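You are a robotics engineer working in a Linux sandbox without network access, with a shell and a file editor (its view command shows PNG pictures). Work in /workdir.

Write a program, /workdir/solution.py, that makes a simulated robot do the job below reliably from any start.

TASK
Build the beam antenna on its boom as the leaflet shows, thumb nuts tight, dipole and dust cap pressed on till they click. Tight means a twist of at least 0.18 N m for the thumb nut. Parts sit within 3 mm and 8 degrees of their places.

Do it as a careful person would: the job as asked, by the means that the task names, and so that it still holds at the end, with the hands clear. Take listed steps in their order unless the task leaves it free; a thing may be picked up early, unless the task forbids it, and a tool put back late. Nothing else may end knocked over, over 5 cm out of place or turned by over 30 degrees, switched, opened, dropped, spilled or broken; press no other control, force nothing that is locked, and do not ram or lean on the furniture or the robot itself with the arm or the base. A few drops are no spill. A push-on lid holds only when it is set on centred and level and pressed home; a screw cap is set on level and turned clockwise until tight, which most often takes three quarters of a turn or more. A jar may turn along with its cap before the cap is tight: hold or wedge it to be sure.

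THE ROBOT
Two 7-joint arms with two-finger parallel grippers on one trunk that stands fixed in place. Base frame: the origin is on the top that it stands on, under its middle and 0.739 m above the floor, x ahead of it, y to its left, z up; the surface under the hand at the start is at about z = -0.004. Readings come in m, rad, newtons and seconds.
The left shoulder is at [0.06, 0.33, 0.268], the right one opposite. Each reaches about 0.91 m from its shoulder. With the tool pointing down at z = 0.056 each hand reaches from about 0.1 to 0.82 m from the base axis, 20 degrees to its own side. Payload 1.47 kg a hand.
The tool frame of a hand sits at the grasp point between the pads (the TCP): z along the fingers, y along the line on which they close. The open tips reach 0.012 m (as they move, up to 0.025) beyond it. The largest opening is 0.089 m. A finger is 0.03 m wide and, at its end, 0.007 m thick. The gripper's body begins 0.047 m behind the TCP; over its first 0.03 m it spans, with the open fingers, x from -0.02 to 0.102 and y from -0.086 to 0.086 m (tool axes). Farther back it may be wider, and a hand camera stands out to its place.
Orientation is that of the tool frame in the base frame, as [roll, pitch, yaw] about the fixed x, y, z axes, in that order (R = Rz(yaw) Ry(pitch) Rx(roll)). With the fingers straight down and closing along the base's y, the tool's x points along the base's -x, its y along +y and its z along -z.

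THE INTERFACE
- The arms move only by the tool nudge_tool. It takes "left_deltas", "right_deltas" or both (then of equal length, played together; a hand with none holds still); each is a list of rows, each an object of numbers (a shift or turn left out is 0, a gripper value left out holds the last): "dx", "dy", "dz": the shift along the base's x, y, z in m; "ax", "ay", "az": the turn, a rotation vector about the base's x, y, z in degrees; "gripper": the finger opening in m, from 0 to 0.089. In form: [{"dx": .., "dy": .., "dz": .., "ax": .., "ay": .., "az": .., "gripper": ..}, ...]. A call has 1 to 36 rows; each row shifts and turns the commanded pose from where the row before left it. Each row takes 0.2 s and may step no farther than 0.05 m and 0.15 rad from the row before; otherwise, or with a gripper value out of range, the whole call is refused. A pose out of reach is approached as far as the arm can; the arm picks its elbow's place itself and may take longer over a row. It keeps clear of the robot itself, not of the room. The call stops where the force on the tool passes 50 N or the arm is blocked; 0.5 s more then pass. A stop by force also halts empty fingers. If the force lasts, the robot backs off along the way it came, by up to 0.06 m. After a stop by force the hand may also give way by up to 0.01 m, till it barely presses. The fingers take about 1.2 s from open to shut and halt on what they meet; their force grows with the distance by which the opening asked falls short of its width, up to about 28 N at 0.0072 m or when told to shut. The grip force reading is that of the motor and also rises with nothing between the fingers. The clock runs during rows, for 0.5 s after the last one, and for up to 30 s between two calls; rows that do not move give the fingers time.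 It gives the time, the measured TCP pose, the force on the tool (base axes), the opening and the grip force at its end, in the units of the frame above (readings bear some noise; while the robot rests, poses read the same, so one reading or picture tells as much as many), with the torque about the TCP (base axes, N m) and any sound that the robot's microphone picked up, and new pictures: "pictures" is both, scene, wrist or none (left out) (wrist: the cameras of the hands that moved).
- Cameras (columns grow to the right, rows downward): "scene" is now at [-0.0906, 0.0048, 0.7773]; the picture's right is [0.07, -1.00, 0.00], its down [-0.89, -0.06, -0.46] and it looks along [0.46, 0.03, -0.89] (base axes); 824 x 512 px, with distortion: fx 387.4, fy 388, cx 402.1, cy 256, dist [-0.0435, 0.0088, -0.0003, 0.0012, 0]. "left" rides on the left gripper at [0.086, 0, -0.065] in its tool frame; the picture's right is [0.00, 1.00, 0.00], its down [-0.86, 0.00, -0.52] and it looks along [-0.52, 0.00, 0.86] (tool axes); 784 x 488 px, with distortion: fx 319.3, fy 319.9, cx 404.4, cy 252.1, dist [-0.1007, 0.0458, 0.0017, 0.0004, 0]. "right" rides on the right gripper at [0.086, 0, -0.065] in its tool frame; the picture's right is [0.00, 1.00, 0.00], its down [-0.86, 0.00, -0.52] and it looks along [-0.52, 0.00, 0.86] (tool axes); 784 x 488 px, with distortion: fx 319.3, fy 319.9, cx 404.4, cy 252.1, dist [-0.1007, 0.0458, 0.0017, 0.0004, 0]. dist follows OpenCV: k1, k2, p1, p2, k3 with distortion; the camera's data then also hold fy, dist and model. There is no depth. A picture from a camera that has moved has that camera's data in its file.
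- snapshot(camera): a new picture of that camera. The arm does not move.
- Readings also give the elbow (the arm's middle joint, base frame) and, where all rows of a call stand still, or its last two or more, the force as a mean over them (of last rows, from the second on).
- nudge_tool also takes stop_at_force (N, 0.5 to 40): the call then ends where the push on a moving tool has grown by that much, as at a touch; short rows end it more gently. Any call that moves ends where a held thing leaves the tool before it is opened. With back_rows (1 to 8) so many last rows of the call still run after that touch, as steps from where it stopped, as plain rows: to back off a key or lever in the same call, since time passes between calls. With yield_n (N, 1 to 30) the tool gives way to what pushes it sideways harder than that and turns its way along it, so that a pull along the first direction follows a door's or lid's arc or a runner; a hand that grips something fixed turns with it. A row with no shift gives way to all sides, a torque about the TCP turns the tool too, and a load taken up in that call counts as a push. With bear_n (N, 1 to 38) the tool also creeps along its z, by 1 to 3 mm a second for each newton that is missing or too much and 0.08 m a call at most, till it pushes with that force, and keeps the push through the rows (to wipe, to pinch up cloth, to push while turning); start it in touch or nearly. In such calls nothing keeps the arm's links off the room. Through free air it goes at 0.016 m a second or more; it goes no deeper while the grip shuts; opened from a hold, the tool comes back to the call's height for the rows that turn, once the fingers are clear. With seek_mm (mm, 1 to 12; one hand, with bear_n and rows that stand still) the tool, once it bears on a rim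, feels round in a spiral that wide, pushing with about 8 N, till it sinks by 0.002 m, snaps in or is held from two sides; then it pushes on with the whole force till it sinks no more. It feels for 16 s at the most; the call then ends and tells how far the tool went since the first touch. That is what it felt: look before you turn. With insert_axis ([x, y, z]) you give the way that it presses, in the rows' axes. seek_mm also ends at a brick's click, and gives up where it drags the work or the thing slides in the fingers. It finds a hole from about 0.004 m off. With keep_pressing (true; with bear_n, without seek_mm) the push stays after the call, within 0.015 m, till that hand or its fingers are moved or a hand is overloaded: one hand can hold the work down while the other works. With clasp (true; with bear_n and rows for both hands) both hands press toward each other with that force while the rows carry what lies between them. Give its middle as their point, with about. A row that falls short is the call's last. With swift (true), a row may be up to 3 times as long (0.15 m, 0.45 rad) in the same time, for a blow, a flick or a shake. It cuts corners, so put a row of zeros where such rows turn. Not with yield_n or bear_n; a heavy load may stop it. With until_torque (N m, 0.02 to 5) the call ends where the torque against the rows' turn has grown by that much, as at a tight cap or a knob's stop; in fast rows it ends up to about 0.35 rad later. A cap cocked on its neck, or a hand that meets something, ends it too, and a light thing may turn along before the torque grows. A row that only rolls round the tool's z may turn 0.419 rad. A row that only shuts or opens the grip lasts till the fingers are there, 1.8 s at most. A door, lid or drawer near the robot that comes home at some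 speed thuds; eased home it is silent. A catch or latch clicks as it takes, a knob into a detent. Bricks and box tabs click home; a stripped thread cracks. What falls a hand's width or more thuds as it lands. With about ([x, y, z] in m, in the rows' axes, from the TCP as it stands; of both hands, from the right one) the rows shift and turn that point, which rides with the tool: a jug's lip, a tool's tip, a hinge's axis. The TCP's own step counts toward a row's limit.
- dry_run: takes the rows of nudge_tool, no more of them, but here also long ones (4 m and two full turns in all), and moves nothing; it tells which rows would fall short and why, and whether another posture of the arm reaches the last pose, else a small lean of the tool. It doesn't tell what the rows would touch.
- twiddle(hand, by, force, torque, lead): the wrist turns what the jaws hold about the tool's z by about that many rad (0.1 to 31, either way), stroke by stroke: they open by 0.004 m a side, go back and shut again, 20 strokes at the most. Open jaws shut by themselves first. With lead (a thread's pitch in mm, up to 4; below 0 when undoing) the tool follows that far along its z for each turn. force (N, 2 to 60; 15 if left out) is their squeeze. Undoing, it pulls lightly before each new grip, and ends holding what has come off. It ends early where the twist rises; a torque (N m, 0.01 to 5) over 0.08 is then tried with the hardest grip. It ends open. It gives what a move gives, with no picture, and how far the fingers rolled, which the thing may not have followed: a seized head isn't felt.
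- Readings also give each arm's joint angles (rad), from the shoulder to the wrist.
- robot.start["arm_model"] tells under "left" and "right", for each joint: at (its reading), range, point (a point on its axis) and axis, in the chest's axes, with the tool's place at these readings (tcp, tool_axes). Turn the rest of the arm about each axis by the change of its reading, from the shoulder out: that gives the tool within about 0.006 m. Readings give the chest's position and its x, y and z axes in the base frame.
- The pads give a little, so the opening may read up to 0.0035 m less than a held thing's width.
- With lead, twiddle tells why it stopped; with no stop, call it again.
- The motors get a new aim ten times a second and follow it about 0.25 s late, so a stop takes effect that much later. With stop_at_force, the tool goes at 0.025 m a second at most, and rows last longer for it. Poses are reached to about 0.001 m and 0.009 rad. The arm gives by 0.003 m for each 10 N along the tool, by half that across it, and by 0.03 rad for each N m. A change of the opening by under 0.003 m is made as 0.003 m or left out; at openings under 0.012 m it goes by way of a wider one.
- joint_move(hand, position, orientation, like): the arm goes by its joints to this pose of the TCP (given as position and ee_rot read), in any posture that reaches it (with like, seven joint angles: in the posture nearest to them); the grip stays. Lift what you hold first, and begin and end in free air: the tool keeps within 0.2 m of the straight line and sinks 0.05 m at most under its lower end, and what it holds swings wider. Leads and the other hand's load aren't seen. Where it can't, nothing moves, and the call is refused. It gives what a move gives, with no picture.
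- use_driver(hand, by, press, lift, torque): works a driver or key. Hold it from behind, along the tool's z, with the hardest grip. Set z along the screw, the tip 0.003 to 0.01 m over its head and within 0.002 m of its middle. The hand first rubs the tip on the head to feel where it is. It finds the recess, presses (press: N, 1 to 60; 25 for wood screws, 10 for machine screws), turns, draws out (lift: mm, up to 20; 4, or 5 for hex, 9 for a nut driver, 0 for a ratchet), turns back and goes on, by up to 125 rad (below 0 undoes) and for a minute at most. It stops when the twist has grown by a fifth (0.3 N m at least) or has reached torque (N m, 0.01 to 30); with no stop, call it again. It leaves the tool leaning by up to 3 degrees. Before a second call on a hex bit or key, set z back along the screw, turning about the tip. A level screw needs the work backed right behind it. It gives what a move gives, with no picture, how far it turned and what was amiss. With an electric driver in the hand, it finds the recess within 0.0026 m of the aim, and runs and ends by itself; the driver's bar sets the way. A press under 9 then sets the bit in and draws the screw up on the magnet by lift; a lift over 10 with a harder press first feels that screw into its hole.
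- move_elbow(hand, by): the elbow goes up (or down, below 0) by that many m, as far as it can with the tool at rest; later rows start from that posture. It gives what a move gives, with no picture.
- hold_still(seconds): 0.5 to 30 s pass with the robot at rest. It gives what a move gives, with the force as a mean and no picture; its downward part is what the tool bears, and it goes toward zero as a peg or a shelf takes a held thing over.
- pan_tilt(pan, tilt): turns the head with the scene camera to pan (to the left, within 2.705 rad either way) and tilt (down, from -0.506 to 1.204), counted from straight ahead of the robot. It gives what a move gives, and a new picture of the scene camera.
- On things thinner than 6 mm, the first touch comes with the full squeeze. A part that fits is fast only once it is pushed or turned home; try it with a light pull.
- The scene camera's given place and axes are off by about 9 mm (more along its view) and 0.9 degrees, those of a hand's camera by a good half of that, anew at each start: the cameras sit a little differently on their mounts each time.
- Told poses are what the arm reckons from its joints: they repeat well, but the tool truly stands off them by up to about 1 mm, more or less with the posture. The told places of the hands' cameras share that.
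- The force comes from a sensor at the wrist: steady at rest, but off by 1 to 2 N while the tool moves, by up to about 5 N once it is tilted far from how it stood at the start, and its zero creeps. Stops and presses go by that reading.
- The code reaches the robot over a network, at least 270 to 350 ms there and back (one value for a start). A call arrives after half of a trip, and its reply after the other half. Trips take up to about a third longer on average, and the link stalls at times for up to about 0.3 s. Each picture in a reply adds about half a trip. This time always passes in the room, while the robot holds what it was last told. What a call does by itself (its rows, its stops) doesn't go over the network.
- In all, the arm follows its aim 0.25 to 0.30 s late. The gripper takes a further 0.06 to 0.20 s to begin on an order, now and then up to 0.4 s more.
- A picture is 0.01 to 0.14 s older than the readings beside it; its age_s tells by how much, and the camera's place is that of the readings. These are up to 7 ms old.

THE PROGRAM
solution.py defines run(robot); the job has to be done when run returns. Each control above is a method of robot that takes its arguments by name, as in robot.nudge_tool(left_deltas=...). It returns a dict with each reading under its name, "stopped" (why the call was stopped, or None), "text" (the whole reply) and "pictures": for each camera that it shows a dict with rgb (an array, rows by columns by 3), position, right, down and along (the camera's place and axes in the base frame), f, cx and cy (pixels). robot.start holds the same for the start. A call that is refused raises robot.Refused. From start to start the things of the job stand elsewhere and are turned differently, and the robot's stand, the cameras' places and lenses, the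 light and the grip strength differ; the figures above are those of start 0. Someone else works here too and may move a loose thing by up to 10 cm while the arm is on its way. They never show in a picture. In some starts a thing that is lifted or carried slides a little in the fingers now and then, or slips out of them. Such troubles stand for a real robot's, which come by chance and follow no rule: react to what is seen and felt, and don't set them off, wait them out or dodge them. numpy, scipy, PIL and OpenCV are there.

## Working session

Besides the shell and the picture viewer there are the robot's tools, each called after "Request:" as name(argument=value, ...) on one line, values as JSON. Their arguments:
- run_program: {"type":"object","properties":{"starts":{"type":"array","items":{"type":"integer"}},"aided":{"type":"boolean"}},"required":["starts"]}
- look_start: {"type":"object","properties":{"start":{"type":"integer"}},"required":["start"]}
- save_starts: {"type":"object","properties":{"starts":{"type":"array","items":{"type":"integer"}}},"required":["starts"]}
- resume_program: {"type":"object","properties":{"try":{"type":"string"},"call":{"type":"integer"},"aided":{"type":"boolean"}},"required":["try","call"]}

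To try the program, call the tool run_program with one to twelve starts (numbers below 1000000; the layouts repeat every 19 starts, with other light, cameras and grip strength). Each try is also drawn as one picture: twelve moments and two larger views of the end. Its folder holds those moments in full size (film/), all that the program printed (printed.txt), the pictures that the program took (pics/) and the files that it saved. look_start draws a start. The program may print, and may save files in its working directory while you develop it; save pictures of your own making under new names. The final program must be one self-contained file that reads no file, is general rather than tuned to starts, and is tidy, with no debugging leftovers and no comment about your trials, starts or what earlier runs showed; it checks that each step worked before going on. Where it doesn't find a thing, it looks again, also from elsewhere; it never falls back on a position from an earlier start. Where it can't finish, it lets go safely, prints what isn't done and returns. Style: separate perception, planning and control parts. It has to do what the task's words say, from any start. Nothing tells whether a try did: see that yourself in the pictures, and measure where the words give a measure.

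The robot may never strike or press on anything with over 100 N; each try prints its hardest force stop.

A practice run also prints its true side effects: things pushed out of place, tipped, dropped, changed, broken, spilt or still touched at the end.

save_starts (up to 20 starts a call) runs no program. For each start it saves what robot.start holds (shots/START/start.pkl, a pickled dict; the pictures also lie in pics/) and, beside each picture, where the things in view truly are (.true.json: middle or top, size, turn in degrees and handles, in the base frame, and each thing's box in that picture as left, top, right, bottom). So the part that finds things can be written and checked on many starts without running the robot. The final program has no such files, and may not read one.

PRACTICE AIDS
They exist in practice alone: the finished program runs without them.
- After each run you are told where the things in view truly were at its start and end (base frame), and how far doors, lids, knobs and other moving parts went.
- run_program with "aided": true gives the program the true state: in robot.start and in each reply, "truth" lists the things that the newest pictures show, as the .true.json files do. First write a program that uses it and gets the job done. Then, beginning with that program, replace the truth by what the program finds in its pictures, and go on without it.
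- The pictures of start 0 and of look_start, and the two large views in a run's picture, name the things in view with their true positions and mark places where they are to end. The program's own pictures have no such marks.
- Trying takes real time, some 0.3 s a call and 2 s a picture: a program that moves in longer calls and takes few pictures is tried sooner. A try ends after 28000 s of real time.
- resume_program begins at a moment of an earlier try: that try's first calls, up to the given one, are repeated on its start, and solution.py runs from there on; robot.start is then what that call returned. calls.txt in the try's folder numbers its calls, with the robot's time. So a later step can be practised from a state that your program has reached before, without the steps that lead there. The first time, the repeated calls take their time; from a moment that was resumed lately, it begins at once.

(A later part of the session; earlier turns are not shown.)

```bash
cd /workdir && cat src/h_job.py
```

```text
# ======================================================================
# The job
# ======================================================================

class Scout:
    """Takes the cameras where they are needed, and keeps the bench's record."""

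    def __init__(self, link, hands):
        self.link, self.hands = link, hands
        self.bench = None
        self.head_mount = np.eye(4)

    def head_view(self, picture):
        view = View(picture, self.head_mount)
        for hand in self.hands:
            view.cover(*hand.balls())
        return view

    def head_views(self):
        for pan in (0, -0.5, 0.5):
            self.link.call("pan_tilt", pan=pan, tilt=1.08)
            self.link.call("hold_still", seconds=0.5)
            yield self.head_view(self.link.picture("scene"))

    def set_up(self):
        """Finds the boom and the furniture, measures the hand cameras' mounts, and surveys the bench."""
        for view in itertools.chain([self.head_view(self.link.readings["pictures"]["scene"])], self.head_views()):
            boom = find_boom(view)
            if boom is not None:
                break
        else:
            raise Trouble("the boom was not found")
        self.bench = Bench(levelled(boom), [hand.arm.shoulder for hand in self.hands])
        self._find_furniture(view)
        for hand in self.hands:
            hand.bench = self.bench
        for hand in self.hands:
            hand.other.park()
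            self._calibrate(hand)
            self.bench.frame = self.bench.boom = hand.boom
            level_on_boom(view, hand.boom)
            self._find_furniture(view)
            self.sweep(hand)
        self.head_mount = inverse(view.told) @ view.pose

    def _find_furniture(self, view):
        boom = self.bench.boom
        self.bench.leaflet = find_flat(view, LEAFLET, boom @ pose([-0.02, 0.24, 0]), (0.15, 0.15))
        self.bench.board = find_flat(view, BOARD, boom @ pose([0.33, 0.02, 0]), (0.12, 0.12))

    def _calibrate(self, hand):
        target = apply(self.bench.boom, 0.05 * Z)
        outward = heading(target - hand.arm.shoulder)
        views, tools = [], []
        for around, lean, distance in ((-135, 10, 0.24), (-60, 0, 0.22), (0, 25, 0.26), (60, 5, 0.2), (135, 15, 0.24),
                                       (90, 20, 0.3), (30, 10, 0.3), (-30, 10, 0.3), (-90, 20, 0.3)):
            postures = hand.planner().looks_from(target, hand.camera, outward + around * DEG, lean * DEG, distance)
            with contextlib.suppress(Trouble):
                hand.travel(postures)
                views.append(hand.view())
                tools.append(hand.pose)
            if len(views) >= 5:
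                guess, _ = max((scan(view, BOOM, self.bench.boom, (0.03, 0.03), 3 * MM, 3 * DEG, DEG)
                                for view in views[-5:]), key=lambda found: found[1])
                hand.mount, hand.boom = calibrate(views, tools, hand.opening, guess)
                if support(views, BOOM, hand.boom) > 0.55:
                    return
        raise Trouble(f"the {hand.side} camera does not show the boom clearly")

    def look(self, hand, postures):
        hand.travel(postures)
        top = TopView(hand.view(), self.bench)
        self.bench.note(top)
        return top

    def sweep(self, hand, targets=((0.08, -0.14), (0.12, 0.12), (0.4, 0.14), (0.4, -0.12))):
        """Looks over the hand's own half of the bench."""
        side = -np.sign(hand.arm.shoulder[1])
        for x, y in targets:
            with contextlib.suppress(Trouble):
                self.look(hand, hand.planner().overviews(apply(self.bench.frame, [side * x, y, 0]), hand.camera))

    def ready(self, hand):
        hand.other.park()
        if hand.kind is None and hand.opening < WIDE_OPEN - 4 * MM:
            hand.grip(WIDE_OPEN)

    def _searches(self):
        """Looks ever farther afield."""
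        yield
        for view in self.head_views():
            self.bench.note(TopView(view, self.bench))
            yield
        for targets in (((0.05, -0.12), (0.25, 0), (0.05, 0.1)), ((0.42, 0.22), (0.45, -0.05), (0.45, -0.3), (0.15, -0.3))):
            for hand in self.hands:
                self.ready(hand)
                self.sweep(hand, targets)
                yield

    def locate(self, kind):
        """Finds a loose part; gives the hand that is near it, its pose and that hand's views of it."""
        empty = []
        for round_, _ in enumerate(self._searches()):
            for _ in range(4):
                likely = [s for s in self.bench.loose if s.kind is kind and s.votes > 0.8 - 0.11 * round_
                          and not any(s.is_at(kind, place) for place in empty)]
                if not likely:
                    break
                spot = max(likely, key=lambda s: s.votes).place
                hand = min(self.hands, key=lambda h: length(h.arm.shoulder - spot[:3, 3]))
                found = self.examine(hand, kind, spot)
                if found:
                    return hand, *found
                self.bench.loose = [s for s in self.bench.loose if not s.is_at(kind, spot)]
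                empty.append(spot)
        raise Trouble(f"no loose {kind.name} was found")

    def examine(self, hand, kind, spot):
        """The pose of the part near a spot, seen from two sides, and those views; None if there is none."""
        self.ready(hand)
        distances = (0.23, 0.28) if kind.long else (0.17, 0.21, 0.26)
        eyes, seen = [], []
        while len(eyes) < (5 if seen else 2):
            postures = hand.planner().looks(spot[:3, 3], 0.025, hand.camera, distances, eyes)
            if not postures:
                break
            top = self.look(hand, postures)
            eyes.append(top.view.eye)
            near = [(length(place[:2, 3] - spot[:2, 3]), suits, place) for place, suits in top.spots(kind)]
            near = [(far - 0.2 * suits, place) for far, suits, place in near if far < 0.15]
            if not near:
                continue
            spot = min(near, key=lambda n: n[0])[1]
            seen.append((top.view, spot[:3, 3]))
            if len(seen) > 1:
                views, points = zip(*seen[-2:])
                place, merit = identify(views, kind, pose(meeting_point(views, points, spot[:3, 3]), spot[:3, :3]))
                if merit > 0.65 - 0.05 * len(seen) and min(support([v], kind.shape, place) for v in views) > 0.3:
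                    return place, list(views)
        return None

    def look_again(self, hand, kind, place, views):
        """The part's pose with one more view, which has to show that it is still there."""
        views.append(hand.view())
        if best_fit(views[-1:], kind.shape, [place], leeway(1, 1.5), (7, 5, 3, 2))[1] < 0.28:
            self.bench.note(TopView(views[-1], self.bench))
            raise Trouble(f"the {kind.name} has been moved")
        return refine(views, kind.shape, place)[0]

    def _boom_view(self, hand, view, mask_built):
        parts = [(seat.kind, hand.boom @ seat.place) for seat in self.bench.built if mask_built]
        for kind, place in parts + ([(hand.kind, hand.part)] if hand.kind else []):
            view.blocked |= view.silhouette(kind.shape.pieces, place, 4)
        return view

    def boom_in(self, hand, view, seat):
        """The boom as this close view has it; None if it is no longer where it was."""
        boom, merit = follow_boom([self._boom_view(hand, view, True)], hand.boom, 0)
        shift = step_between(hand.boom @ seat.place, boom @ seat.place)[:3]
        return boom if merit > 0.35 and length(shift) < 2.5 * MM else None

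    def find_boom_again(self, hand):
        views = []
        for _ in range(4):
            eyes = [view.eye for view in views]
            hand.travel(hand.planner().looks(apply(hand.boom, 0.13 * Z), 0.01, hand.camera, (0.24, 0.3), eyes))
            views.append(self._boom_view(hand, hand.view(), False))
            boom, merit = follow_boom(views[-3:], hand.boom, 0.12)
            if len(views) > 1 and merit > 0.4:
                hand.other.boom = boom @ inverse(hand.boom) @ hand.other.boom
                hand.boom = self.bench.boom = boom
                return
        raise Trouble("the boom was not found again")

    def on_seat(self, hand, seat):
        """How far above its seat the part stands, seen from where the hand is; None if it does not show there."""
        place = hand.boom @ seat.place
        guesses = [shifted(place, height * Z) for height in np.arange(0, seat.rest + 3 * MM, 2 * MM)]
        found, merit = best_fit([hand.view()], seat.kind.shape, guesses, leeway((0.2, 0.2, 2), (0.3, 0.3, 2)), (6, 4, 3, 2, 2))
        return found[2, 3] - place[2, 3] if merit > 0.3 else None

    def near_seat(self, hand, seat):
        """The pose of a part on or near its seat, seen from two sides, and those views; None if there is none."""
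        self.ready(hand)
        place, views = hand.boom @ seat.place, []
        for _ in range(2):
            target = place[:3, 3] + 0.01 * Z
            hand.travel(hand.planner().looks(target, 0, hand.camera, (0.2, 0.25), [view.eye for view in views]))
            views.append(hand.view())
        guesses = [place @ pose(height * Z, turn(angle * DEG * Z))
                   for height in np.arange(0, seat.entry + MM, 4 * MM) for angle in (0, -6, 6, -15, 15)]
        found, merit = best_fit(views, seat.kind.shape, guesses, leeway((1, 1, 3), 4), (7, 5, 3, 2, 2))
        return (found, views) if merit > 0.3 else None


class Handler:
    """Picks parts up, passes them from hand to hand and lays them down."""

    def __init__(self, scout):
        self.scout, self.bench = scout, scout.bench

    def fetch(self, kind):
        hand, place, views = self.scout.locate(kind)
        self.bench.forget(kind, place)
        if self._plan(hand, kind, place) is None and self._plan(hand.other, kind, place) is not None:
            hand = hand.other
            place, views = self.scout.examine(hand, kind, place) or (place, views)
        self.pick(hand, kind, place, views)
        return hand

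    @staticmethod
    def _plan(hand, kind, place):
        """The best grip, the opening before it and the posture to start from; None if there is none."""
        options, found = grips(kind, -place[2, :3]), []
        for (spare, extra), width in itertools.product(((16, 0), (10, 1)), {grip.width for grip in options}):
            some = [grip for grip in options if grip.width == width]
            planner = hand.planner(width + spare * MM)
            ranked = planner.ranked([place @ grip.tool for grip in some], [grip.cost + extra for grip in some], 1.2 * MM)
            found += [(cost, some[i], width + spare * MM, posture, planner) for cost, i, posture in ranked[:20]]
        for _, grip, opening, posture, planner in sorted(found, key=lambda f: f[0]):
            start = planner.backed_off(posture, -0.05 * (place @ grip.tool)[:3, 2], 1.2 * MM)
            if start is not None:
                return grip, opening, start
        return None

    def pick(self, hand, kind, place, views):
        self.bench.forget(kind, place)
        try:
            plan = self._plan(hand, kind, place)
            if plan is None:
                self.bench.doubt_around(place)
                raise Trouble(f"no grip on the {kind.name} is in reach")
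            above = self._take(hand, kind, place, views, *plan)
        except Trouble:
            self.bench.expect(kind, place)
            raise
        hand.shift(4 * MM * Z)
        hand.move(above, 5 * MM, stop_at_force=12)
        self.inspect(hand)

    def _take(self, hand, kind, place, views, grip, opening, start):
        """Goes in from the start posture and shuts the jaws on the part; gives the pose that it came from."""
        hand.grip(opening)
        hand.travel([start])
        above = hand.pose
        try:
            place = self.scout.look_again(hand, kind, place, views)
            hand.approach(place @ grip.tool)
            place = self.scout.look_again(hand, kind, place, views)
            if length(hand.offset(place @ grip.tool)[0]) > 1.5 * MM:
                hand.settle(place @ grip.tool)
            held = squared(inverse(hand.pose) @ place, grip)
            hand.grip(grip.width - 10 * MM)
            if abs(hand.opening - grip.width) > 2.5 * MM:
                hand.grip(opening)
                raise Trouble(f"the fingers missed the {kind.name}")
        except Trouble:
            hand.move(above)
            raise
        hand.kind, hand.held, hand.width = kind, held, grip.width
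        return above

    def inspect(self, hand):
        """Finds how the part now sits in the hand; gives the view."""
        view = hand.view()
        if hand.has_lost_part():
            raise Trouble(f"the {hand.kind.name} slipped out of the fingers")
        held, merit = find_in_hand(view, hand.kind.shape, hand.pose, hand.held)
        if merit < 0.25:
            raise Trouble(f"the {hand.kind.name} has shifted in the fingers")
        hand.held = held
        return view

    def pass_on(self, giver):
        """Lets the other hand take a part from above that this one holds by its flat end."""
        taker, kind = giver.other, giver.kind
        end = inverse(giver.held)[1, 3]
        grip = min((g for g in grips(kind, -Z) if g.tool[1, 0] * end < 0), key=lambda g: g.cost)
        opening = grip.width + 20 * MM
        places, costs = zip(*passing_poses(giver.held, giver.boom, heading(taker.arm.shoulder - giver.arm.shoulder)))
        for _, i, posture in giver.planner().ranked([place @ inverse(giver.held) for place in places], costs, 0.02):
            planner, tool = taker.planner(opening, giver.balls(posture, loaded=False)), places[i] @ grip.tool
            starts = [planner.backed_off(p, -0.06 * tool[:3, 2], 0.02)
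                      for cost, _, p in planner.ranked([tool], [0], 0.02) if cost < 2.5]
            if starts and starts[0] is not None:
                break
        else:
            raise Trouble("the hands cannot meet")
        giver.travel([posture])
        self.inspect(giver)
        self._take(taker, kind, giver.part, [], grip, opening, starts[0])
        giver.release(giver.width + 14 * MM)
        giver.shift(giver.pose[:3, :3] @ [0.02, 0, -0.06], 0.01)
        giver.park()
        self.inspect(taker)
        return taker

    def put_down(self, hand):
        """Lays the held part on a free spot of the bench, as nearly upright as the grip allows."""
        kind = hand.kind
        spots = free_spots(self.bench, kind.shape.radius + (0 if kind.long else 0.04))
        home = hand.arm.shoulder * [1, 0.4, 0] + 0.2 * X
        options = laying_poses(kind, hand.held, spots[np.argsort(length(spots - home))[:12:2]])
        planner = hand.planner(hand.width + 10 * MM)
        tools = [place @ inverse(hand.held) for place, _ in options]
        for _, i, posture in planner.ranked(tools, [cost for _, cost in options], 3 * MM)[:40] if options else ():
            start = planner.backed_off(posture, 0.05 * Z, 3 * MM)
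            if start is not None:
                break
        else:
            raise Trouble(f"there is no place to lay the {kind.name} down")
        hand.travel([start])
        hand.move(shifted(tools[i], 6 * MM * Z), 3 * MM, stop_at_force=4)
        hand.move(shifted(tools[i], -8 * MM * Z), MM, stop_at_force=3)
        hand.release(hand.width + 10 * MM)
        hand.shift(-0.02 * tools[i][:3, 2] + 0.03 * Z, 0.01)
        self.bench.expect(kind, options[i][0])


class Fitter:
    """Sets held parts on the boom and makes them fast."""

    def __init__(self, scout, handler):
        self.scout, self.handler, self.link = scout, handler, scout.link

    @staticmethod
    def _stances(hand, tools, opening, rise):
        """Ranked postures from which the tool can go straight down to one of the poses."""
        planner = hand.planner(opening)
        ranked = planner.ranked(tools, np.zeros(len(tools)), -0.5 * MM)[:6]
        starts = [planner.backed_off(posture, rise * Z, -MM) for _, _, posture in ranked]
        return [start for start in starts if start is not None]

    def stances(self, hand, seat):
        """Postures from which the part, as it is held, can be lowered onto its seat."""
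        tools = [shifted(hand.boom @ place @ inverse(hand.held), seat.rest * Z) for place in seat.kind.alikes(seat.place)]
        return self._stances(hand, tools, hand.width + 4 * MM, seat.entry - seat.rest + 0.03)

    def _present(self, hand, seat, stances):
        """Brings the held part just short of its mate; gives the seat's height."""
        hand.travel(stances)
        place = min(seat.kind.alikes(seat.place), key=lambda p: length(step_between(hand.boom @ p, hand.part)[3:]))
        hand.approach(shifted(hand.boom @ place @ inverse(hand.held), (seat.entry + 16 * MM) * Z))
        seen = self.scout.boom_in(hand, self.handler.inspect(hand), seat)
        if seen is None:
            hand.shift(0.04 * Z)
            self.scout.find_boom_again(hand)
            raise Trouble("the boom has been moved")
        goal = stepped(hand.boom, step_between(hand.boom, seen) / 2) @ place
        hand.settle(shifted(goal @ inverse(hand.held), (seat.entry + 4 * MM) * Z))
        return goal[2, 3]

    @staticmethod
    def _dab(hand, free, floor):
        """Goes down until the part bears or is at the floor's height; gives the push and the way gone."""
        push, sunk = np.zeros(3), 0
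        while push[2] < 3.5 and hand.part[2, 3] > floor:
            push, sunk = hand.feel(-2 * MM * Z) - free, sunk + 2 * MM
            if hand.has_lost_part() or sunk > 0.03:
                raise Trouble(f"the {hand.kind.name} does not go down")
        return push, sunk

    def _find_hole(self, hand, seat, height, free):
        """Dabs the part on its mate, here and there, until it sinks in; gives the push on it."""
        start, aim = hand.pose, np.zeros(2)
        search = HoleSearch(hand.part[:3, 3] - (start @ hand.camera)[:3, 3])
        outward = unit((start[:3, 3] - hand.arm.shoulder) * [1, 1, 0])
        inside = floor = height + seat.entry - 4.5 * MM
        if seat.kind is NUTS:
            aside = np.round(5 * hand.boom[:3, 0]) * MM
            hand.shift(aside)
            _, sunk = self._dab(hand, free, floor)
            inside, floor = hand.part[2, 3] - 1.3 * MM, hand.part[2, 3] - 4 * MM
            hand.nudge(hand.rows(sunk * Z, step=3 * MM) + hand.rows(-aside) + [{}] * 2)
        for _ in range(20):
            push, sunk = self._dab(hand, free, floor)
            if hand.part[2, 3] <= inside:
                return push
            search.missed(aim, hand.pose[:2, 3] - start[:2, 3], push + 0.3 * push[2] * outward)
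            before, aim = aim, search.next_aim()
            hand.nudge(hand.rows(sunk * Z, step=3 * MM) + [{}] + hand.rows(np.r_[aim - before, 0]) + [{}] * 2)
            if (hand.read("mean force") - free)[2] < -4:
                return self._dab(hand, free, floor)[0]
        raise Trouble(f"the {seat.name} does not find its mate")

    def set_on(self, hand, seat, stances):
        """Lowers the held part onto its mate until it bears, and lets go; a push fit is first pressed in the grip."""
        height = self._present(hand, seat, stances)
        free = hand.feel()
        self.link.sounds = ""
        push = self._find_hole(hand, seat, height, free)
        if seat.kind is not NUTS:
            hand.ease(free, push)
            if hand.part[2, 3] > height + 12 * MM:
                hand.shift((height + 8 * MM - hand.part[2, 3]) * Z, 2 * MM, stop_at_force=6)
            push = hand.ease(free, hand.feel() - free)
            for _ in range(12):
                if push[2] > 3:
                    break
                push = hand.ease(free, hand.feel(-2 * MM * Z) - free, 3)
            if hand.part[2, 3] > height + seat.rest + 4 * MM:
                raise Trouble(f"the {seat.name} does not go down")
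        if seat.kind in (DIPOLES, CAPS):
            push = self._press(hand, free, push, 40, hand.pose[2, 3] - 2 * MM)
        self._relax(hand, free, push)
        hand.release(hand.width + 12 * MM)

    def clicked(self):
        return "snap" in self.link.sounds or "click" in self.link.sounds

    def _press(self, hand, free, push, most, floor):
        """Presses harder and harder until there is a click, the push is at its most or the tool at the floor."""
        for _ in range(25):
            if self.clicked() or push[2] > most or hand.pose[2, 3] < floor:
                break
            push = hand.feel(-2 * MM * Z) - free
            push = hand.ease(free, push, 3.5 + 0.1 * push[2])
        return push

    @staticmethod
    def _relax(hand, free, push):
        for _ in range(14):
            if push[2] < 4:
                break
            push = hand.ease(free, hand.feel((2 if push[2] > 8 else 1) * MM * Z) - free, 4)

    def _go_over(self, hand, seat, tips, opening, rise):
        """Sets the empty hand upright over a seat, with the finger tips this far above the part's place."""
        reach = tip_reach(min(opening, 0.03)) + tips
        now = hand.pose
        upright = pose(apply(hand.boom @ seat.place, reach * Z), align(now[:3, 2], -Z) @ now[:3, :3])
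        shift, twist = hand.offset(upright)
        if length(shift[:2]) > 5 * MM or length(twist) > 5 * DEG or abs(hand.opening - opening) > 5 * MM:
            hand.shift(-0.04 * now[:3, 2], 0.01)
            hand.grip(opening)
            tools = [pose(upright[:3, 3], downward(azimuth * DEG)) for azimuth in range(0, 360, 30)]
            hand.travel(self._stances(hand, tools, opening, rise))
            upright = pose(upright[:3, 3], levelled(hand.pose)[:3, :3])
        if length(hand.offset(upright)[0]) > 3 * MM:
            hand.approach(upright)
        hand.settle(upright)

    def press_home(self, hand, seat):
        """Presses on the part's top with the shut fingers until it clicks."""
        top = seat.kind.shape.corners[:, 2].max()
        self._go_over(hand, seat, top + seat.rest + 5 * MM, 0, 0.02)
        free = hand.feel()
        push = self._press(hand, free, np.zeros(3), 42, hand.pose[2, 3] - seat.rest - 9 * MM)
        self._relax(hand, free, push)
        hand.shift(0.01 * Z)
        hand.grip(0.05)
        if not self.clicked():
            raise Trouble(f"the {seat.name} did not click")

    def screw_down(self, hand, seat):
        """Turns a nut down its stud until the twist is well over what counts as tight."""
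        torque = 0.26
        for _ in range(7):
            height = self.scout.on_seat(hand, seat)
            if height is None:
                raise Trouble(f"the {seat.name} does not show on its stud")
            self._go_over(hand, seat, max(height, 0) + NUTS.tips + MM, 38 * MM, 0.03)
            stopped = self.link.call("twiddle", hand=hand.side, by=31, force=15, torque=torque, lead=1.0)["stopped"]
            if stopped and "torque asked" in stopped:
                return
            if stopped:
                torque = max(torque - 0.02, 0.21)
        raise Trouble(f"the {seat.name} does not get tight")

    def fasten(self, hand, seat):
        if seat.kind is NUTS:
            self.screw_down(hand, seat)
        elif seat.kind in (DIPOLES, CAPS) and not self.clicked():
            self.press_home(hand, seat)
        hand.shift(-0.045 * hand.pose[:3, 2], 0.01)


class Job:
    """Goes through the leaflet's steps, and tries each again where something has gone wrong."""

    def __init__(self, robot):
        self.link = Link(robot)
        self.hands = left, right = Hand(self.link, "left"), Hand(self.link, "right")
        left.other, right.other = right, left
        self.scout = Scout(self.link, self.hands)
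        self.handler = self.fitter = None

    def set_up(self):
        self.scout.set_up()
        self.handler = Handler(self.scout)
        self.fitter = Fitter(self.scout, self.handler)

    def _holder(self):
        return next((hand for hand in self.hands if hand.kind), None)

    def _bring(self, seat):
        """Gets the part onto its mate; gives the hand that has let go of it there."""
        for _ in range(4):
            hand = self._holder() or self.handler.fetch(seat.kind)
            if seat.kind.flat and abs(hand.held[1, 2]) > 0.5:
                hand = self.handler.pass_on(hand)
            stances = self.fitter.stances(hand, seat)
            if stances:
                self.fitter.set_on(hand, seat, stances)
                return hand
            self.handler.put_down(hand)
        raise Trouble(f"the {seat.kind.name} cannot be turned upright")

    def _sits(self, hand, seat, slack):
        """Whether the part stands at most so far over its seat. One that sits askew is picked up again."""
        height = self.scout.on_seat(hand, seat)
        if height is not None and height < slack:
            return True
        found = self.scout.near_seat(hand, seat)
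        if found is None:
            return False
        off = step_between(hand.boom @ seat.place, found[0])
        if off[2] < slack and length(off[3:5 if seat.kind.spins == 0 else 6]) < 7 * DEG:
            return True
        if seat.kind is not NUTS:
            self.handler.pick(hand, seat.kind, *found)
        return False

    def build(self, seat):
        hand, mishaps = None, 0
        for _ in range(12):
            try:
                if mishaps >= 2 and self._holder():
                    mishaps = 0
                    self.handler.put_down(self._holder())
                if hand is None or not self._sits(hand, seat, seat.entry + 2 * MM):
                    hand = None
                    hand = self._bring(seat)
                self.fitter.fasten(hand, seat)
                if self._sits(hand, seat, 2.5 * MM):
                    self.scout.bench.built.append(seat)
                    return
            except Trouble as trouble:
                print(f"{trouble}; trying again")
                self._recover()
                mishaps = mishaps + 1 if self._holder() else 0
        raise Trouble(f"the {seat.name} could not be fitted")

    def _recover(self):
        """Notes where a lost part may have fallen, and lifts the hands off whatever they are near."""
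        self.link.call("hold_still", seconds=1)
        for hand in self.hands:
            if hand.has_lost_part():
                self.scout.bench.expect(hand.kind, pose([*hand.part[:2, 3], self.scout.bench.level + 0.01]))
                hand.release(hand.width + 8 * MM)
            if min(hand.planner().hand_gaps(hand.pose[None])) < 0.015:
                hand.shift(0.04 * Z, 4 * MM, stop_at_force=8)

    def finish(self):
        """Lays down what is still held, and takes the hands away from the work."""
        for hand in self.hands:
            with contextlib.suppress(Trouble):
                if hand.kind:
                    self.handler.put_down(hand)
            with contextlib.suppress(Trouble):
                hand.park()


def run(robot):
    job = Job(robot)
    left_to_do = list(SEATS)
    try:
        job.set_up()
        for seat in SEATS:
            job.build(seat)
            left_to_do.remove(seat)
    except Trouble as trouble:
        print(f"Stopped: {trouble}.")
    if job.scout.bench:
        job.finish()
    print("Not done: " + ", ".join(seat.name for seat in left_to_do) if left_to_do else "The antenna is built.")
```

```bash
cd /workdir && cat src/f_plan.py src/f_seats.py
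```

```text
def box(frame, x, y, z):
    """An obstacle with the given ranges (mm) in a frame."""
    ranges = np.array([x, y, z]) * MM
    return frame @ pose(ranges.mean(1)), np.abs(np.diff(ranges)[:, 0]) / 2


def box_corners(obstacle):
    frame, half = obstacle
    return apply(frame, block(*np.outer(half, (-1, 1))))


class Sighting:
    """A place where a loose part seems to lie; each view that agrees adds to its votes."""

    def __init__(self, kind, place, votes):
        self.kind, self.place, self.votes = kind, place, votes

    def is_at(self, kind, place):
        return self.kind is kind and length(self.place[:2, 3] - place[:2, 3]) < (0.06 if kind.long else 0.022)


class Bench:
    """What is known to stand on the bench. Its frame is where the boom first stood, square to the wall."""

    X_RANGE, Y_RANGE = (-0.53, 0.59), (-0.42, 0.35)

    def __init__(self, boom, shoulders):
        self.frame = self.boom = boom
        self.shoulders = shoulders
        self.leaflet = self.board = None
        self.built = []
        self.loose = []
        self.clutter = False

    @property
    def level(self):
        return self.boom[2, 3]

    def foot_box(self):
        return box(self.boom, (-113, 107), (-60, 60), (0, 15))

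    def boom_boxes(self):
        boxes = [box(self.boom, (-194, 194), (-10.5, 10.5), (49, BOOM_TOP)),
                 box(self.boom, (-23, 17), (-20, 20), (15, 50)),
                 box(self.boom, (SOCKET_PLACE - 15, SOCKET_PLACE + 15), (-20, 20), (BOOM_TOP, SOCKET_TOP))]
        boxes += [box(self.boom, (x - 3, x + 3), (-3, 3), (BOOM_TOP, STUD_TOP)) for x in STUD_PLACES]
        return boxes + [self.part_box(seat.kind, self.boom @ seat.place) for seat in self.built]

    @staticmethod
    def mast_boxes():
        return [box(np.eye(4), (-55, 55), (-55, 55), (-10, 25)), box(np.eye(4), (-60, 75), (-28, 28), (25, 135)),
                box(pose(0.12 * Z, turn(-9.5 * DEG * Y)), (-30, 25), (-25, 25), (0, 400))]

    def leaflet_boxes(self):
        panel = self.leaflet @ pose(-96 * MM * Y, turn(62.1 * DEG * X))
        return [box(panel, (-211, 211), (0, 299), (-3, 2)), box(self.leaflet, (-211, 211), (-96, 97), (0, 2)),
                box(self.leaflet, (-110, 110), (0, 97), (0, 170))]

    @staticmethod
    def part_box(kind, place):
        corners = kind.shape.corners / MM
        return box(place, *np.c_[corners.min(0), corners.max(0)])

    def furniture(self):
        """The wall, the neighbouring jobs, the head, and the larger things of this job."""
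        boxes = [box(self.frame, (-2000, 2000), (358, 900), (0, 2000)),
                 box(self.frame, (660, 1500), (-350, 360), (0, 200)),
                 box(self.frame, (820, 1500), (150, 360), (0, 280)),
                 box(self.frame, (-1500, -518), (-110, 140), (0, 40)),
                 box(self.frame, (-555, -515), (65, 115), (0, 92)),
                 box(self.frame, (-1500, -760), (-200, 140), (0, 100)),
                 box(self.frame, (-1500, -700), (140, 360), (0, 280)),
                 box(np.eye(4), (-170, -20), (-60, 60), (450, 860)),
                 box(self.board, (-95, 95), (-100, 100), (0, 8)), self.foot_box()]
        return boxes + self.boom_boxes() + self.mast_boxes() + self.leaflet_boxes()

    def obstacles(self):
        return self.furniture() + [self.part_box(s.kind, s.place) for s in self.loose if s.votes > 1.2]

    def distance(self, points):
        """How far points are from the bench top and from all on it."""
        return np.minimum(points[..., 2] - self.level, box_distance(self.obstacles(), points))

    def masks(self, view):
        """Pixels that show tall furniture; those that show dark plates; and those on top of the boom's foot."""
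        plates = [box(pose([*s[:2], self.level]), (-88, 72), (-72, 72), (0, 6)) for s in self.shoulders]
        groups = (self.boom_boxes() + self.mast_boxes() + self.leaflet_boxes(), plates + [self.foot_box()],
                  [box(self.boom, (-107, 101), (-54, 54), (14, 15))])
        return [view.silhouette([fine_edges(box_corners(b)) for b in boxes], np.eye(4), 2) for boxes in groups]

    def note(self, top):
        """Takes in what a top view shows, and doubts what it should show but does not."""
        self.clutter = np.where(top.open, top.coloured, self.clutter)
        confirmed = []
        for kind in dict.fromkeys(seat.kind for seat in SEATS if seat not in self.built):
            for place, suits in top.spots(kind):
                sighting = next((s for s in self.loose if s.is_at(kind, place)), None)
                if sighting is None:
                    sighting = Sighting(kind, place, 0)
                    self.loose.append(sighting)
                if 3 * suits > 0.8 * sighting.votes:
                    sighting.place = place
                sighting.votes = max(sighting.votes, min(sighting.votes + suits, 3 * suits))
                confirmed.append(sighting)
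        for sighting in self.loose:
            if sighting not in confirmed and top.sees(sighting.place[:3, 3]):
                sighting.votes -= 1
        self.loose = [s for s in self.loose if s.votes > 0]

    def forget(self, kind, place):
        """Drops the sightings that a part with this pose accounts for."""
        def within(sighting):
            return kind.shape.distance(apply(inverse(place), sighting.place[None, :3, 3]))[0] < 6 * MM
        self.loose = [s for s in self.loose if not s.is_at(kind, place) and not within(s)]

    def doubt_around(self, place):
        for sighting in self.loose:
            if length(sighting.place[:3, 3] - place[:3, 3]) < 0.1:
                sighting.votes = min(sighting.votes, 0.1)

    def expect(self, kind, place):
        self.forget(kind, place)
        self.loose.append(Sighting(kind, place, 3.5))


def free_spots(bench, room):
    """Points on the bare bench with this much room around them."""
    cells = np.mgrid[0:bench.clutter.shape[1]:30, 0:bench.clutter.shape[0]:30].reshape(2, -1).T
    clutter = np.pad(cv2.erode(bench.clutter.astype(np.uint8), brush(5)), 1, constant_values=1)
    clear = cv2.distanceTransform(1 - clutter, cv2.DIST_L2, 3)[cells[:, 1], cells[:, 0]] * TopView.CELL
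    points = apply(bench.frame, np.c_[cells * TopView.CELL + [bench.X_RANGE[0], bench.Y_RANGE[0]], 0 * clear])
    clear = np.minimum(clear, box_distance(bench.obstacles(), points))
    for shoulder in bench.shoulders:
        clear = np.minimum(clear, length((points - shoulder)[:, :2]) - 0.17)
    return points[(clear > room) & (points[:, 0] > 0.12)]


def box_distance(boxes, points):
    nearest = np.inf
    for frame, half in boxes:
        over = np.abs((points - frame[:3, 3]) @ frame[:3, :3]) - half
        outside = np.maximum(over, 0)
        depth = np.minimum(np.maximum(np.maximum(over[..., 0], over[..., 1]), over[..., 2]), 0)
        nearest = np.minimum(nearest, np.sqrt(np.einsum("...i,...i", outside, outside)) + depth)
    return nearest


def fine_edges(corners):
    """Points on all lines between the corners, so that a large box can be drawn through a bending lens."""
    shares = np.linspace(0, 0.5, 4)[:, None, None, None]
    return (corners * shares + corners[:, None] * (1 - shares)).reshape(-1, 3)


def tool_axes(approach, closing):
    return np.stack([np.cross(closing, approach), closing, approach], 1)


def downward(azimuth, lean=0.0):
    """Tool axes with the fingers down and the camera toward the azimuth; a lean lifts the camera."""
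    return tool_axes(-Z, bearing(azimuth - np.pi / 2)) @ turn(lean * Y)


class Planner:
    """Chooses postures and ways for one arm that keep clear of the bench and of the robot."""

    def __init__(self, arm, bench, posture, opening, load, other_balls):
        self.arm, self.bench, self.posture, self.other_balls = arm, bench, posture, other_balls
        self.on_tool = np.r_[hand_balls(opening), load]
        self.delicate = FINGER_BALLS + len(load)

    def hand_gaps(self, tools):
        """Room around the gripper's body, and around its fingers and load, at the tool poses."""
        middles = self.on_tool[:, :3] @ tools[:, :3, :3].transpose(0, 2, 1) + tools[:, None, :3, 3]
        gaps = self.bench.distance(middles) - self.on_tool[:, 3]
        return gaps[:, :-self.delicate].min(1), gaps[:, -self.delicate:].min(1)

    def gaps(self, postures):
        """Room between the arm and the bench's things, and between the arm and the robot."""
        middles, radii, links = self.arm.balls(postures, self.on_tool)
        moving = links > 2
        to_bench = (self.bench.distance(middles[:, moving]) - radii[moving] - 8 * MM * (links[moving] < 7)).min(1)
        others, other_radii = self.other_balls
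        far, near = links > 4, links < 3
        return to_bench, np.minimum(
            ball_gap(middles[:, moving], radii[moving], others[None], other_radii),
            ball_gap(middles[:, far], radii[far], middles[:, near], radii[near]))

    def ranked(self, tools, costs, room=3 * MM):
        """(cost, number, posture) for those tool poses that the arm can take, the cheapest first."""
        tools, costs = np.array(tools), np.array(costs, float)
        body, fingers = self.hand_gaps(tools)
        left, found = np.flatnonzero((body > max(room, 2 * MM)) & (fingers > room)), []
        for swivels in ((0,), (0.5, -0.5, 1.0, -1.0)):
            if len(left) == 0:
                break
            numbers, swivel = np.repeat(left, len(swivels)), np.tile(swivels, len(left))
            postures, good = self.arm.reach(tools[numbers], swivel)
            if not good.any():
                continue
            numbers, postures = numbers[good], postures[good]
            to_bench, to_robot = self.gaps(postures)
            strain = (8 * np.maximum(0.25 - self.arm.room(postures), 0) + 100 * np.maximum(0.03 - to_robot, 0)
                      + 2 * np.maximum(0.8 - postures[:, 3], 0) + 2 * np.maximum(0.4 - np.abs(postures[:, 5]), 0))
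            total = (costs[numbers] + strain + 0.5 * np.abs(postures[:, 2]) + 60 * np.maximum(0.015 - body[numbers], 0)
                     + 0.1 * np.abs(postures - self.posture).max(1))
            clear = (to_bench > room) & (to_robot > 4 * MM)
            found += zip(total[clear], numbers[clear], postures[clear])
            left = np.setdiff1d(left, numbers[clear & (strain < 0.3)])
            left = left[costs[left] < min((f[0] for f in found), default=np.inf)]
        return sorted(found, key=lambda f: f[0])

    def looks(self, target, size, camera, distances, apart=()):
        """Ranked postures from which the hand's camera has a free sight of a target, away from earlier eyes."""
        tools, costs = [], []
        for azimuth, lean, distance in itertools.product(range(0, 360, 30), (-25, -10, 5, 20), distances):
            axes = downward(azimuth * DEG, lean * DEG)
            tools.append(pose(target - axes @ apply(camera, distance * Z), axes))
            costs.append(abs(lean) / 60 + 8 * (distance - distances[0]))
        tools, costs = np.array(tools), np.array(costs)
        eyes = (tools @ camera)[:, :3, 3]
        shares = np.linspace(0.2, 0.9, 12)
        lines = target + (eyes - target)[:, None] * shares[:, None]
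        free = box_distance(self.bench.furniture(), lines)
        for shoulder in self.bench.shoulders:
            free = np.minimum(free, length((lines - shoulder)[..., :2]) - 0.05)
        costs += 300 * np.maximum(size * (1 - shares) - free, 0).max(1)
        for eye in apart:
            costs += 6 * np.maximum(0.6 - angle_between(eyes - target, eye - target), 0)
        order = np.argsort(costs)
        return [posture for _, _, posture in self.ranked(tools[order], costs[order], 12 * MM)]

    def looks_from(self, target, camera, azimuth, lean, distance):
        """Ranked postures from which the hand's camera sees a target from about this side."""
        changes = np.array(list(itertools.product((0, 0.25, -0.25, 0.5, -0.5), (0, 0.17, 0.35), (0, 0.04))))
        axes = [downward(azimuth + a, lean + b) for a, b, _ in changes]
        tools = [pose(target - a @ apply(camera, (distance + c) * Z), a) for a, c in zip(axes, changes[:, 2])]
        return [posture for _, _, posture in self.ranked(tools, np.abs(changes) @ [0.6, 0.6, 3], 0.025)]

    def overviews(self, target, camera):
        """Ranked postures from which the hand's camera looks down on a wide stretch around a target."""
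        tools, costs = [], []
        for azimuth, lean, distance in itertools.product(range(0, 360, 30), (25, 10, -5), (0.36, 0.3, 0.44)):
            axes = downward(azimuth * DEG, lean * DEG)
            tools.append(pose(target - axes @ apply(camera, distance * unit([0, -0.12, 1])), axes))
            costs.append((25 - lean) / 30 + 5 * abs(distance - 0.36))
        return [posture for _, _, posture in self.ranked(tools, costs, 0.03)]

    def backed_off(self, posture, by, room):
        """The posture after a straight shift of the tool; None if that way is not clear."""
        tool = self.arm.tools(posture)[0]
        goals = np.array([shifted(tool, share * by) for share in np.linspace(0, 1, 8)])
        postures, good = self.arm.solve(goals, [posture] * len(goals))
        to_bench, to_robot = self.gaps(postures)
        smooth = np.abs(np.diff(postures, axis=0)).max() < 0.15
        return postures[-1] if good.all() and smooth and to_bench.min() > 0.7 * room and to_robot.min() > 3 * MM else None

    def _straight(self, a, b, ends):
        """Whether the arm can go from one posture to the other with all joints turning evenly."""
        postures = np.linspace(a, b, int(np.abs((b - a) * [3, 3, 2, 2, 1, 1, 0.6]).max() / 0.06) + 3)
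        for gaps, at_ends, wanted in zip(self.gaps(postures), self.gaps(ends), (0.025, 0.015)):
            eased = at_ends[:, None] - 1.5 * MM + 0.04 * np.abs(postures - ends[:, None]).max(2)
            if (gaps < np.minimum(wanted, eased.min(0))).any():
                return False
        return True

    def _legs(self, a, b):
        """Stops on the way from one posture to the other, between which the tool goes fairly straight."""
        places = self.arm.tools(np.linspace(a, b, 15))[:, :3, 3]
        chord = np.linspace(places[0], places[-1], len(places))
        if length(places - chord).max() < 0.17 and places[:, 2].min() > chord[:, 2].min() - 0.035:
            return [b]
        return self._legs(a, (a + b) / 2) + self._legs((a + b) / 2, b)

    def way(self, goal):
        """Postures that lead to the goal, or None."""
        ends = np.array([self.posture, goal])
        if self._straight(*ends, ends):
            return self._legs(*ends)
        stops = list(ends)
        for posture, tool in zip(ends, self.arm.tools(ends)):
            outward = unit((tool[:3, 3] - self.arm.shoulder) * [1, 1, 0])
            shifts = [-0.06 * tool[:3, 2], 0.06 * Z, 0.13 * Z, 0.22 * Z, 0.12 * (Z + outward), 0.12 * (Z - outward)]
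            postures, good = self.arm.solve([shifted(tool, s) for s in shifts], [posture] * len(shifts))
            stops += list(postures[good])
            stops += [np.array([posture[0] + posture[2], -0.5, 0, 2.35, 0, 1.3, roll]) for roll in ends[:, 6]]
        stops = np.array(stops)
        cost = np.abs((stops - stops[:, None]) * [1.5, 1.5, 1, 1, 1, 1, 0.5]).max(2) + 0.6
        frontier, reached = [(0.0, [0])], set()
        while frontier:
            frontier.sort(key=lambda f: -f[0] - cost[f[1][-1], 1] * (f[1][-1] != 1))
            spent, route = frontier.pop()
            if route[-1] in reached or (len(route) > 1 and not self._straight(*stops[route[-2:]], ends)):
                continue
            if route[-1] == 1:
                return [leg for a, b in zip(route, route[1:]) for leg in self._legs(stops[a], stops[b])]
            reached.add(route[-1])
            frontier += [(spent + cost[route[-1], i], route + [i]) for i in range(len(stops)) if i not in reached]
        return None


def ball_gap(a, a_radii, b, b_radii):
    """The least gap between two sets of balls, for each posture."""
    squares = (a * a).sum(2)[:, :, None] + (b * b).sum(2)[:, None] - 2 * a @ b.transpose(0, 2, 1)
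    return (np.sqrt(np.maximum(squares, 0)) - a_radii[:, None] - b_radii).min((1, 2))


class Grip:
    """A way to hold a part: the tool's pose in the part's axes, and the part's width there."""

    def __init__(self, tool, width, cost):
        self.tool, self.width, self.cost = tool, width, cost


def grips(kind, down):
    """Ways to take a part as it lies; down is given in its axes."""
    found = []

    def add(axes, tips, width, cost):
        slant = angle_between(axes[:, 2], down)
        for back in (0, 1.5, 3, 4.5) if slant < 52 * DEG else ():
            tool = pose(tips - (tip_reach(width) + back * MM) * axes[:, 2], axes)
            found.append(Grip(tool, width, cost + 0.5 * slant + abs(axes[:, 1] @ down) + 0.1 * back ** 2))

    for (closing, width), lean in itertools.product(kind.jaws, np.arange(-165, 181, 15) * DEG):
        axes = tool_axes(-Z, closing) @ turn(lean * Y)
        if lean == 0:
            add(axes, kind.tips * Z, width, 20 * width)
        else:
            tips = min(-kind.tips + MM, 4 * MM) * axes[:, 2] + np.clip(14 * np.sin(lean), -7, 7) * MM * axes[:, 0]
            add(axes, tips, width, 2.5 + abs(lean) + 6 * (-130 * DEG < lean < -50 * DEG))
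    if kind.flat:
        for end, edge, lean in itertools.product((1, -1), (1, -1), (0, -15, -30)):
            axes = tool_axes(edge * X, edge * end * Z) @ turn(lean * DEG * Y)
            thickness, reach = kind.flat
            add(axes, np.array([edge * reach, end * 56, -0.5]) * MM, thickness * MM, 6 - lean / 20)
    return found


def squared(held, grip):
    """A part's pose in the hand once the shut jaws have centred it and turned it square to them."""
    pads = pose(0.018 * Z)
    held = pads @ pose(axes=align(held[:3, :3] @ grip.tool[:3, 1], Y)) @ inverse(pads) @ held
    held[1, 3] = inverse(grip.tool)[1, 3]
    return held


def laying_poses(kind, held, spots):
    """Poses, with their costs, in which a held part can be let go over the spots; upright is best."""
    found = []
    for tilt, cost in ((0, 0), (12, 0.5), (-12, 0.5), (24, 1.5), (-24, 1.5), (90, 5), (-90, 5), (180, 12)):
        axis = held[1, :3] if abs(held[1, 2]) < 0.5 else Y
        for spot, angle, drop in itertools.product(spots, range(0, 360, 45), (3, 7)):
            axes = turn(angle * DEG * Z) @ turn(tilt * DEG * axis)
            height = drop * MM - (kind.shape.corners @ axes[2]).min()
            if height < 0.04 and (axes @ held[2, :3])[2] < -0.4:
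                found.append((pose(spot + height * Z, axes), cost + drop / 5))
    return found


def passing_poses(held, boom, toward):
    """Poses, with their costs, in which a part held by its flat end turns its top to the other hand."""
    found = []
    for along, across, height, swing, tilt in itertools.product(
            (0, -0.08, 0.08), (-0.06, 0), (0.17, 0.22, 0.28), (0, -25, 25, -50, 50), (45, 30, 60)):
        outward = bearing(toward + swing * DEG)
        top = np.sin(tilt * DEG) * outward + np.cos(tilt * DEG) * Z
        axes = tool_axes(top, np.cross(Z, outward))
        if (axes @ held[2, :3])[2] > 0:
            axes = axes @ turn(np.pi * Z)
        place = apply(boom, [0, across, height]) * [1, 0, 1] + along * Y
        found.append((pose(place, axes), 5 * height + abs(swing) / 100 + abs(tilt - 45) / 50))
    return found


class Seat:
    """Where a part belongs, in the boom's axes.

    Measured up from there, entry is where the part first meets its mate, and rest is where it may be let go.
    """

    def __init__(self, kind, along, height, entry, rest):
        self.kind, self.place = kind, pose(np.array([along, 0, height]) * MM)
        self.entry, self.rest = entry * MM, rest * MM
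        self.name = f"{kind.name} {along + 194} mm from the red end"


SEATS = ([Seat(SADDLES, x, 73.7, 26, 6) for x in STUD_PLACES]
         + [Seat(kind, x, 84, 16, 5) for kind, x in zip(ELEMENTS, STUD_PLACES)]
         + [Seat(NUTS, x, 95, 8, 6) for x in STUD_PLACES]
         + [Seat(DIPOLES, SOCKET_PLACE, 95, 9, 2), Seat(CAPS, SOCKET_PLACE, 111.9, 9.6, 1)])


class HoleSearch:
    """Keeps the odds of where a hole lies, as level offsets of the tool from its first aim."""

    def __init__(self, sight):
        self.spots = np.mgrid[-22:23, -22:23].reshape(2, -1).T * 0.2 * MM
        self.aims = np.mgrid[-4:5, -4:5].reshape(2, -1).T * MM
        along = self.spots @ unit(sight[:2])
        self.odds = (1 + (length(self.spots) ** 2 - 0.6 * along ** 2) / (1.2 * MM) ** 2) ** -2.5

    def missed(self, aim, at, push):
        """The part stood up at this offset; on a bevel, the push points toward the hole."""
        toward = self.spots - at
        far = length(toward)
        slant = np.clip(length(push[:2]) / push[2] - 0.35, 0, 0.4) / 0.4
        self.odds *= np.where(far < 0.7 * MM, 0.03, np.where(far < 1.1 * MM, 0.5, 1))
        self.odds *= np.where(length(self.spots - aim) < 0.6 * MM, 0.5, 1)
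        self.odds *= 1 + 12 * slant * (far < 1.8 * MM) * (unit(toward) @ unit(push[:2]) > 0.5)

    def next_aim(self):
        return self.aims[((length(self.aims[:, None] - self.spots) < 0.8 * MM) @ self.odds).argmax()]
```

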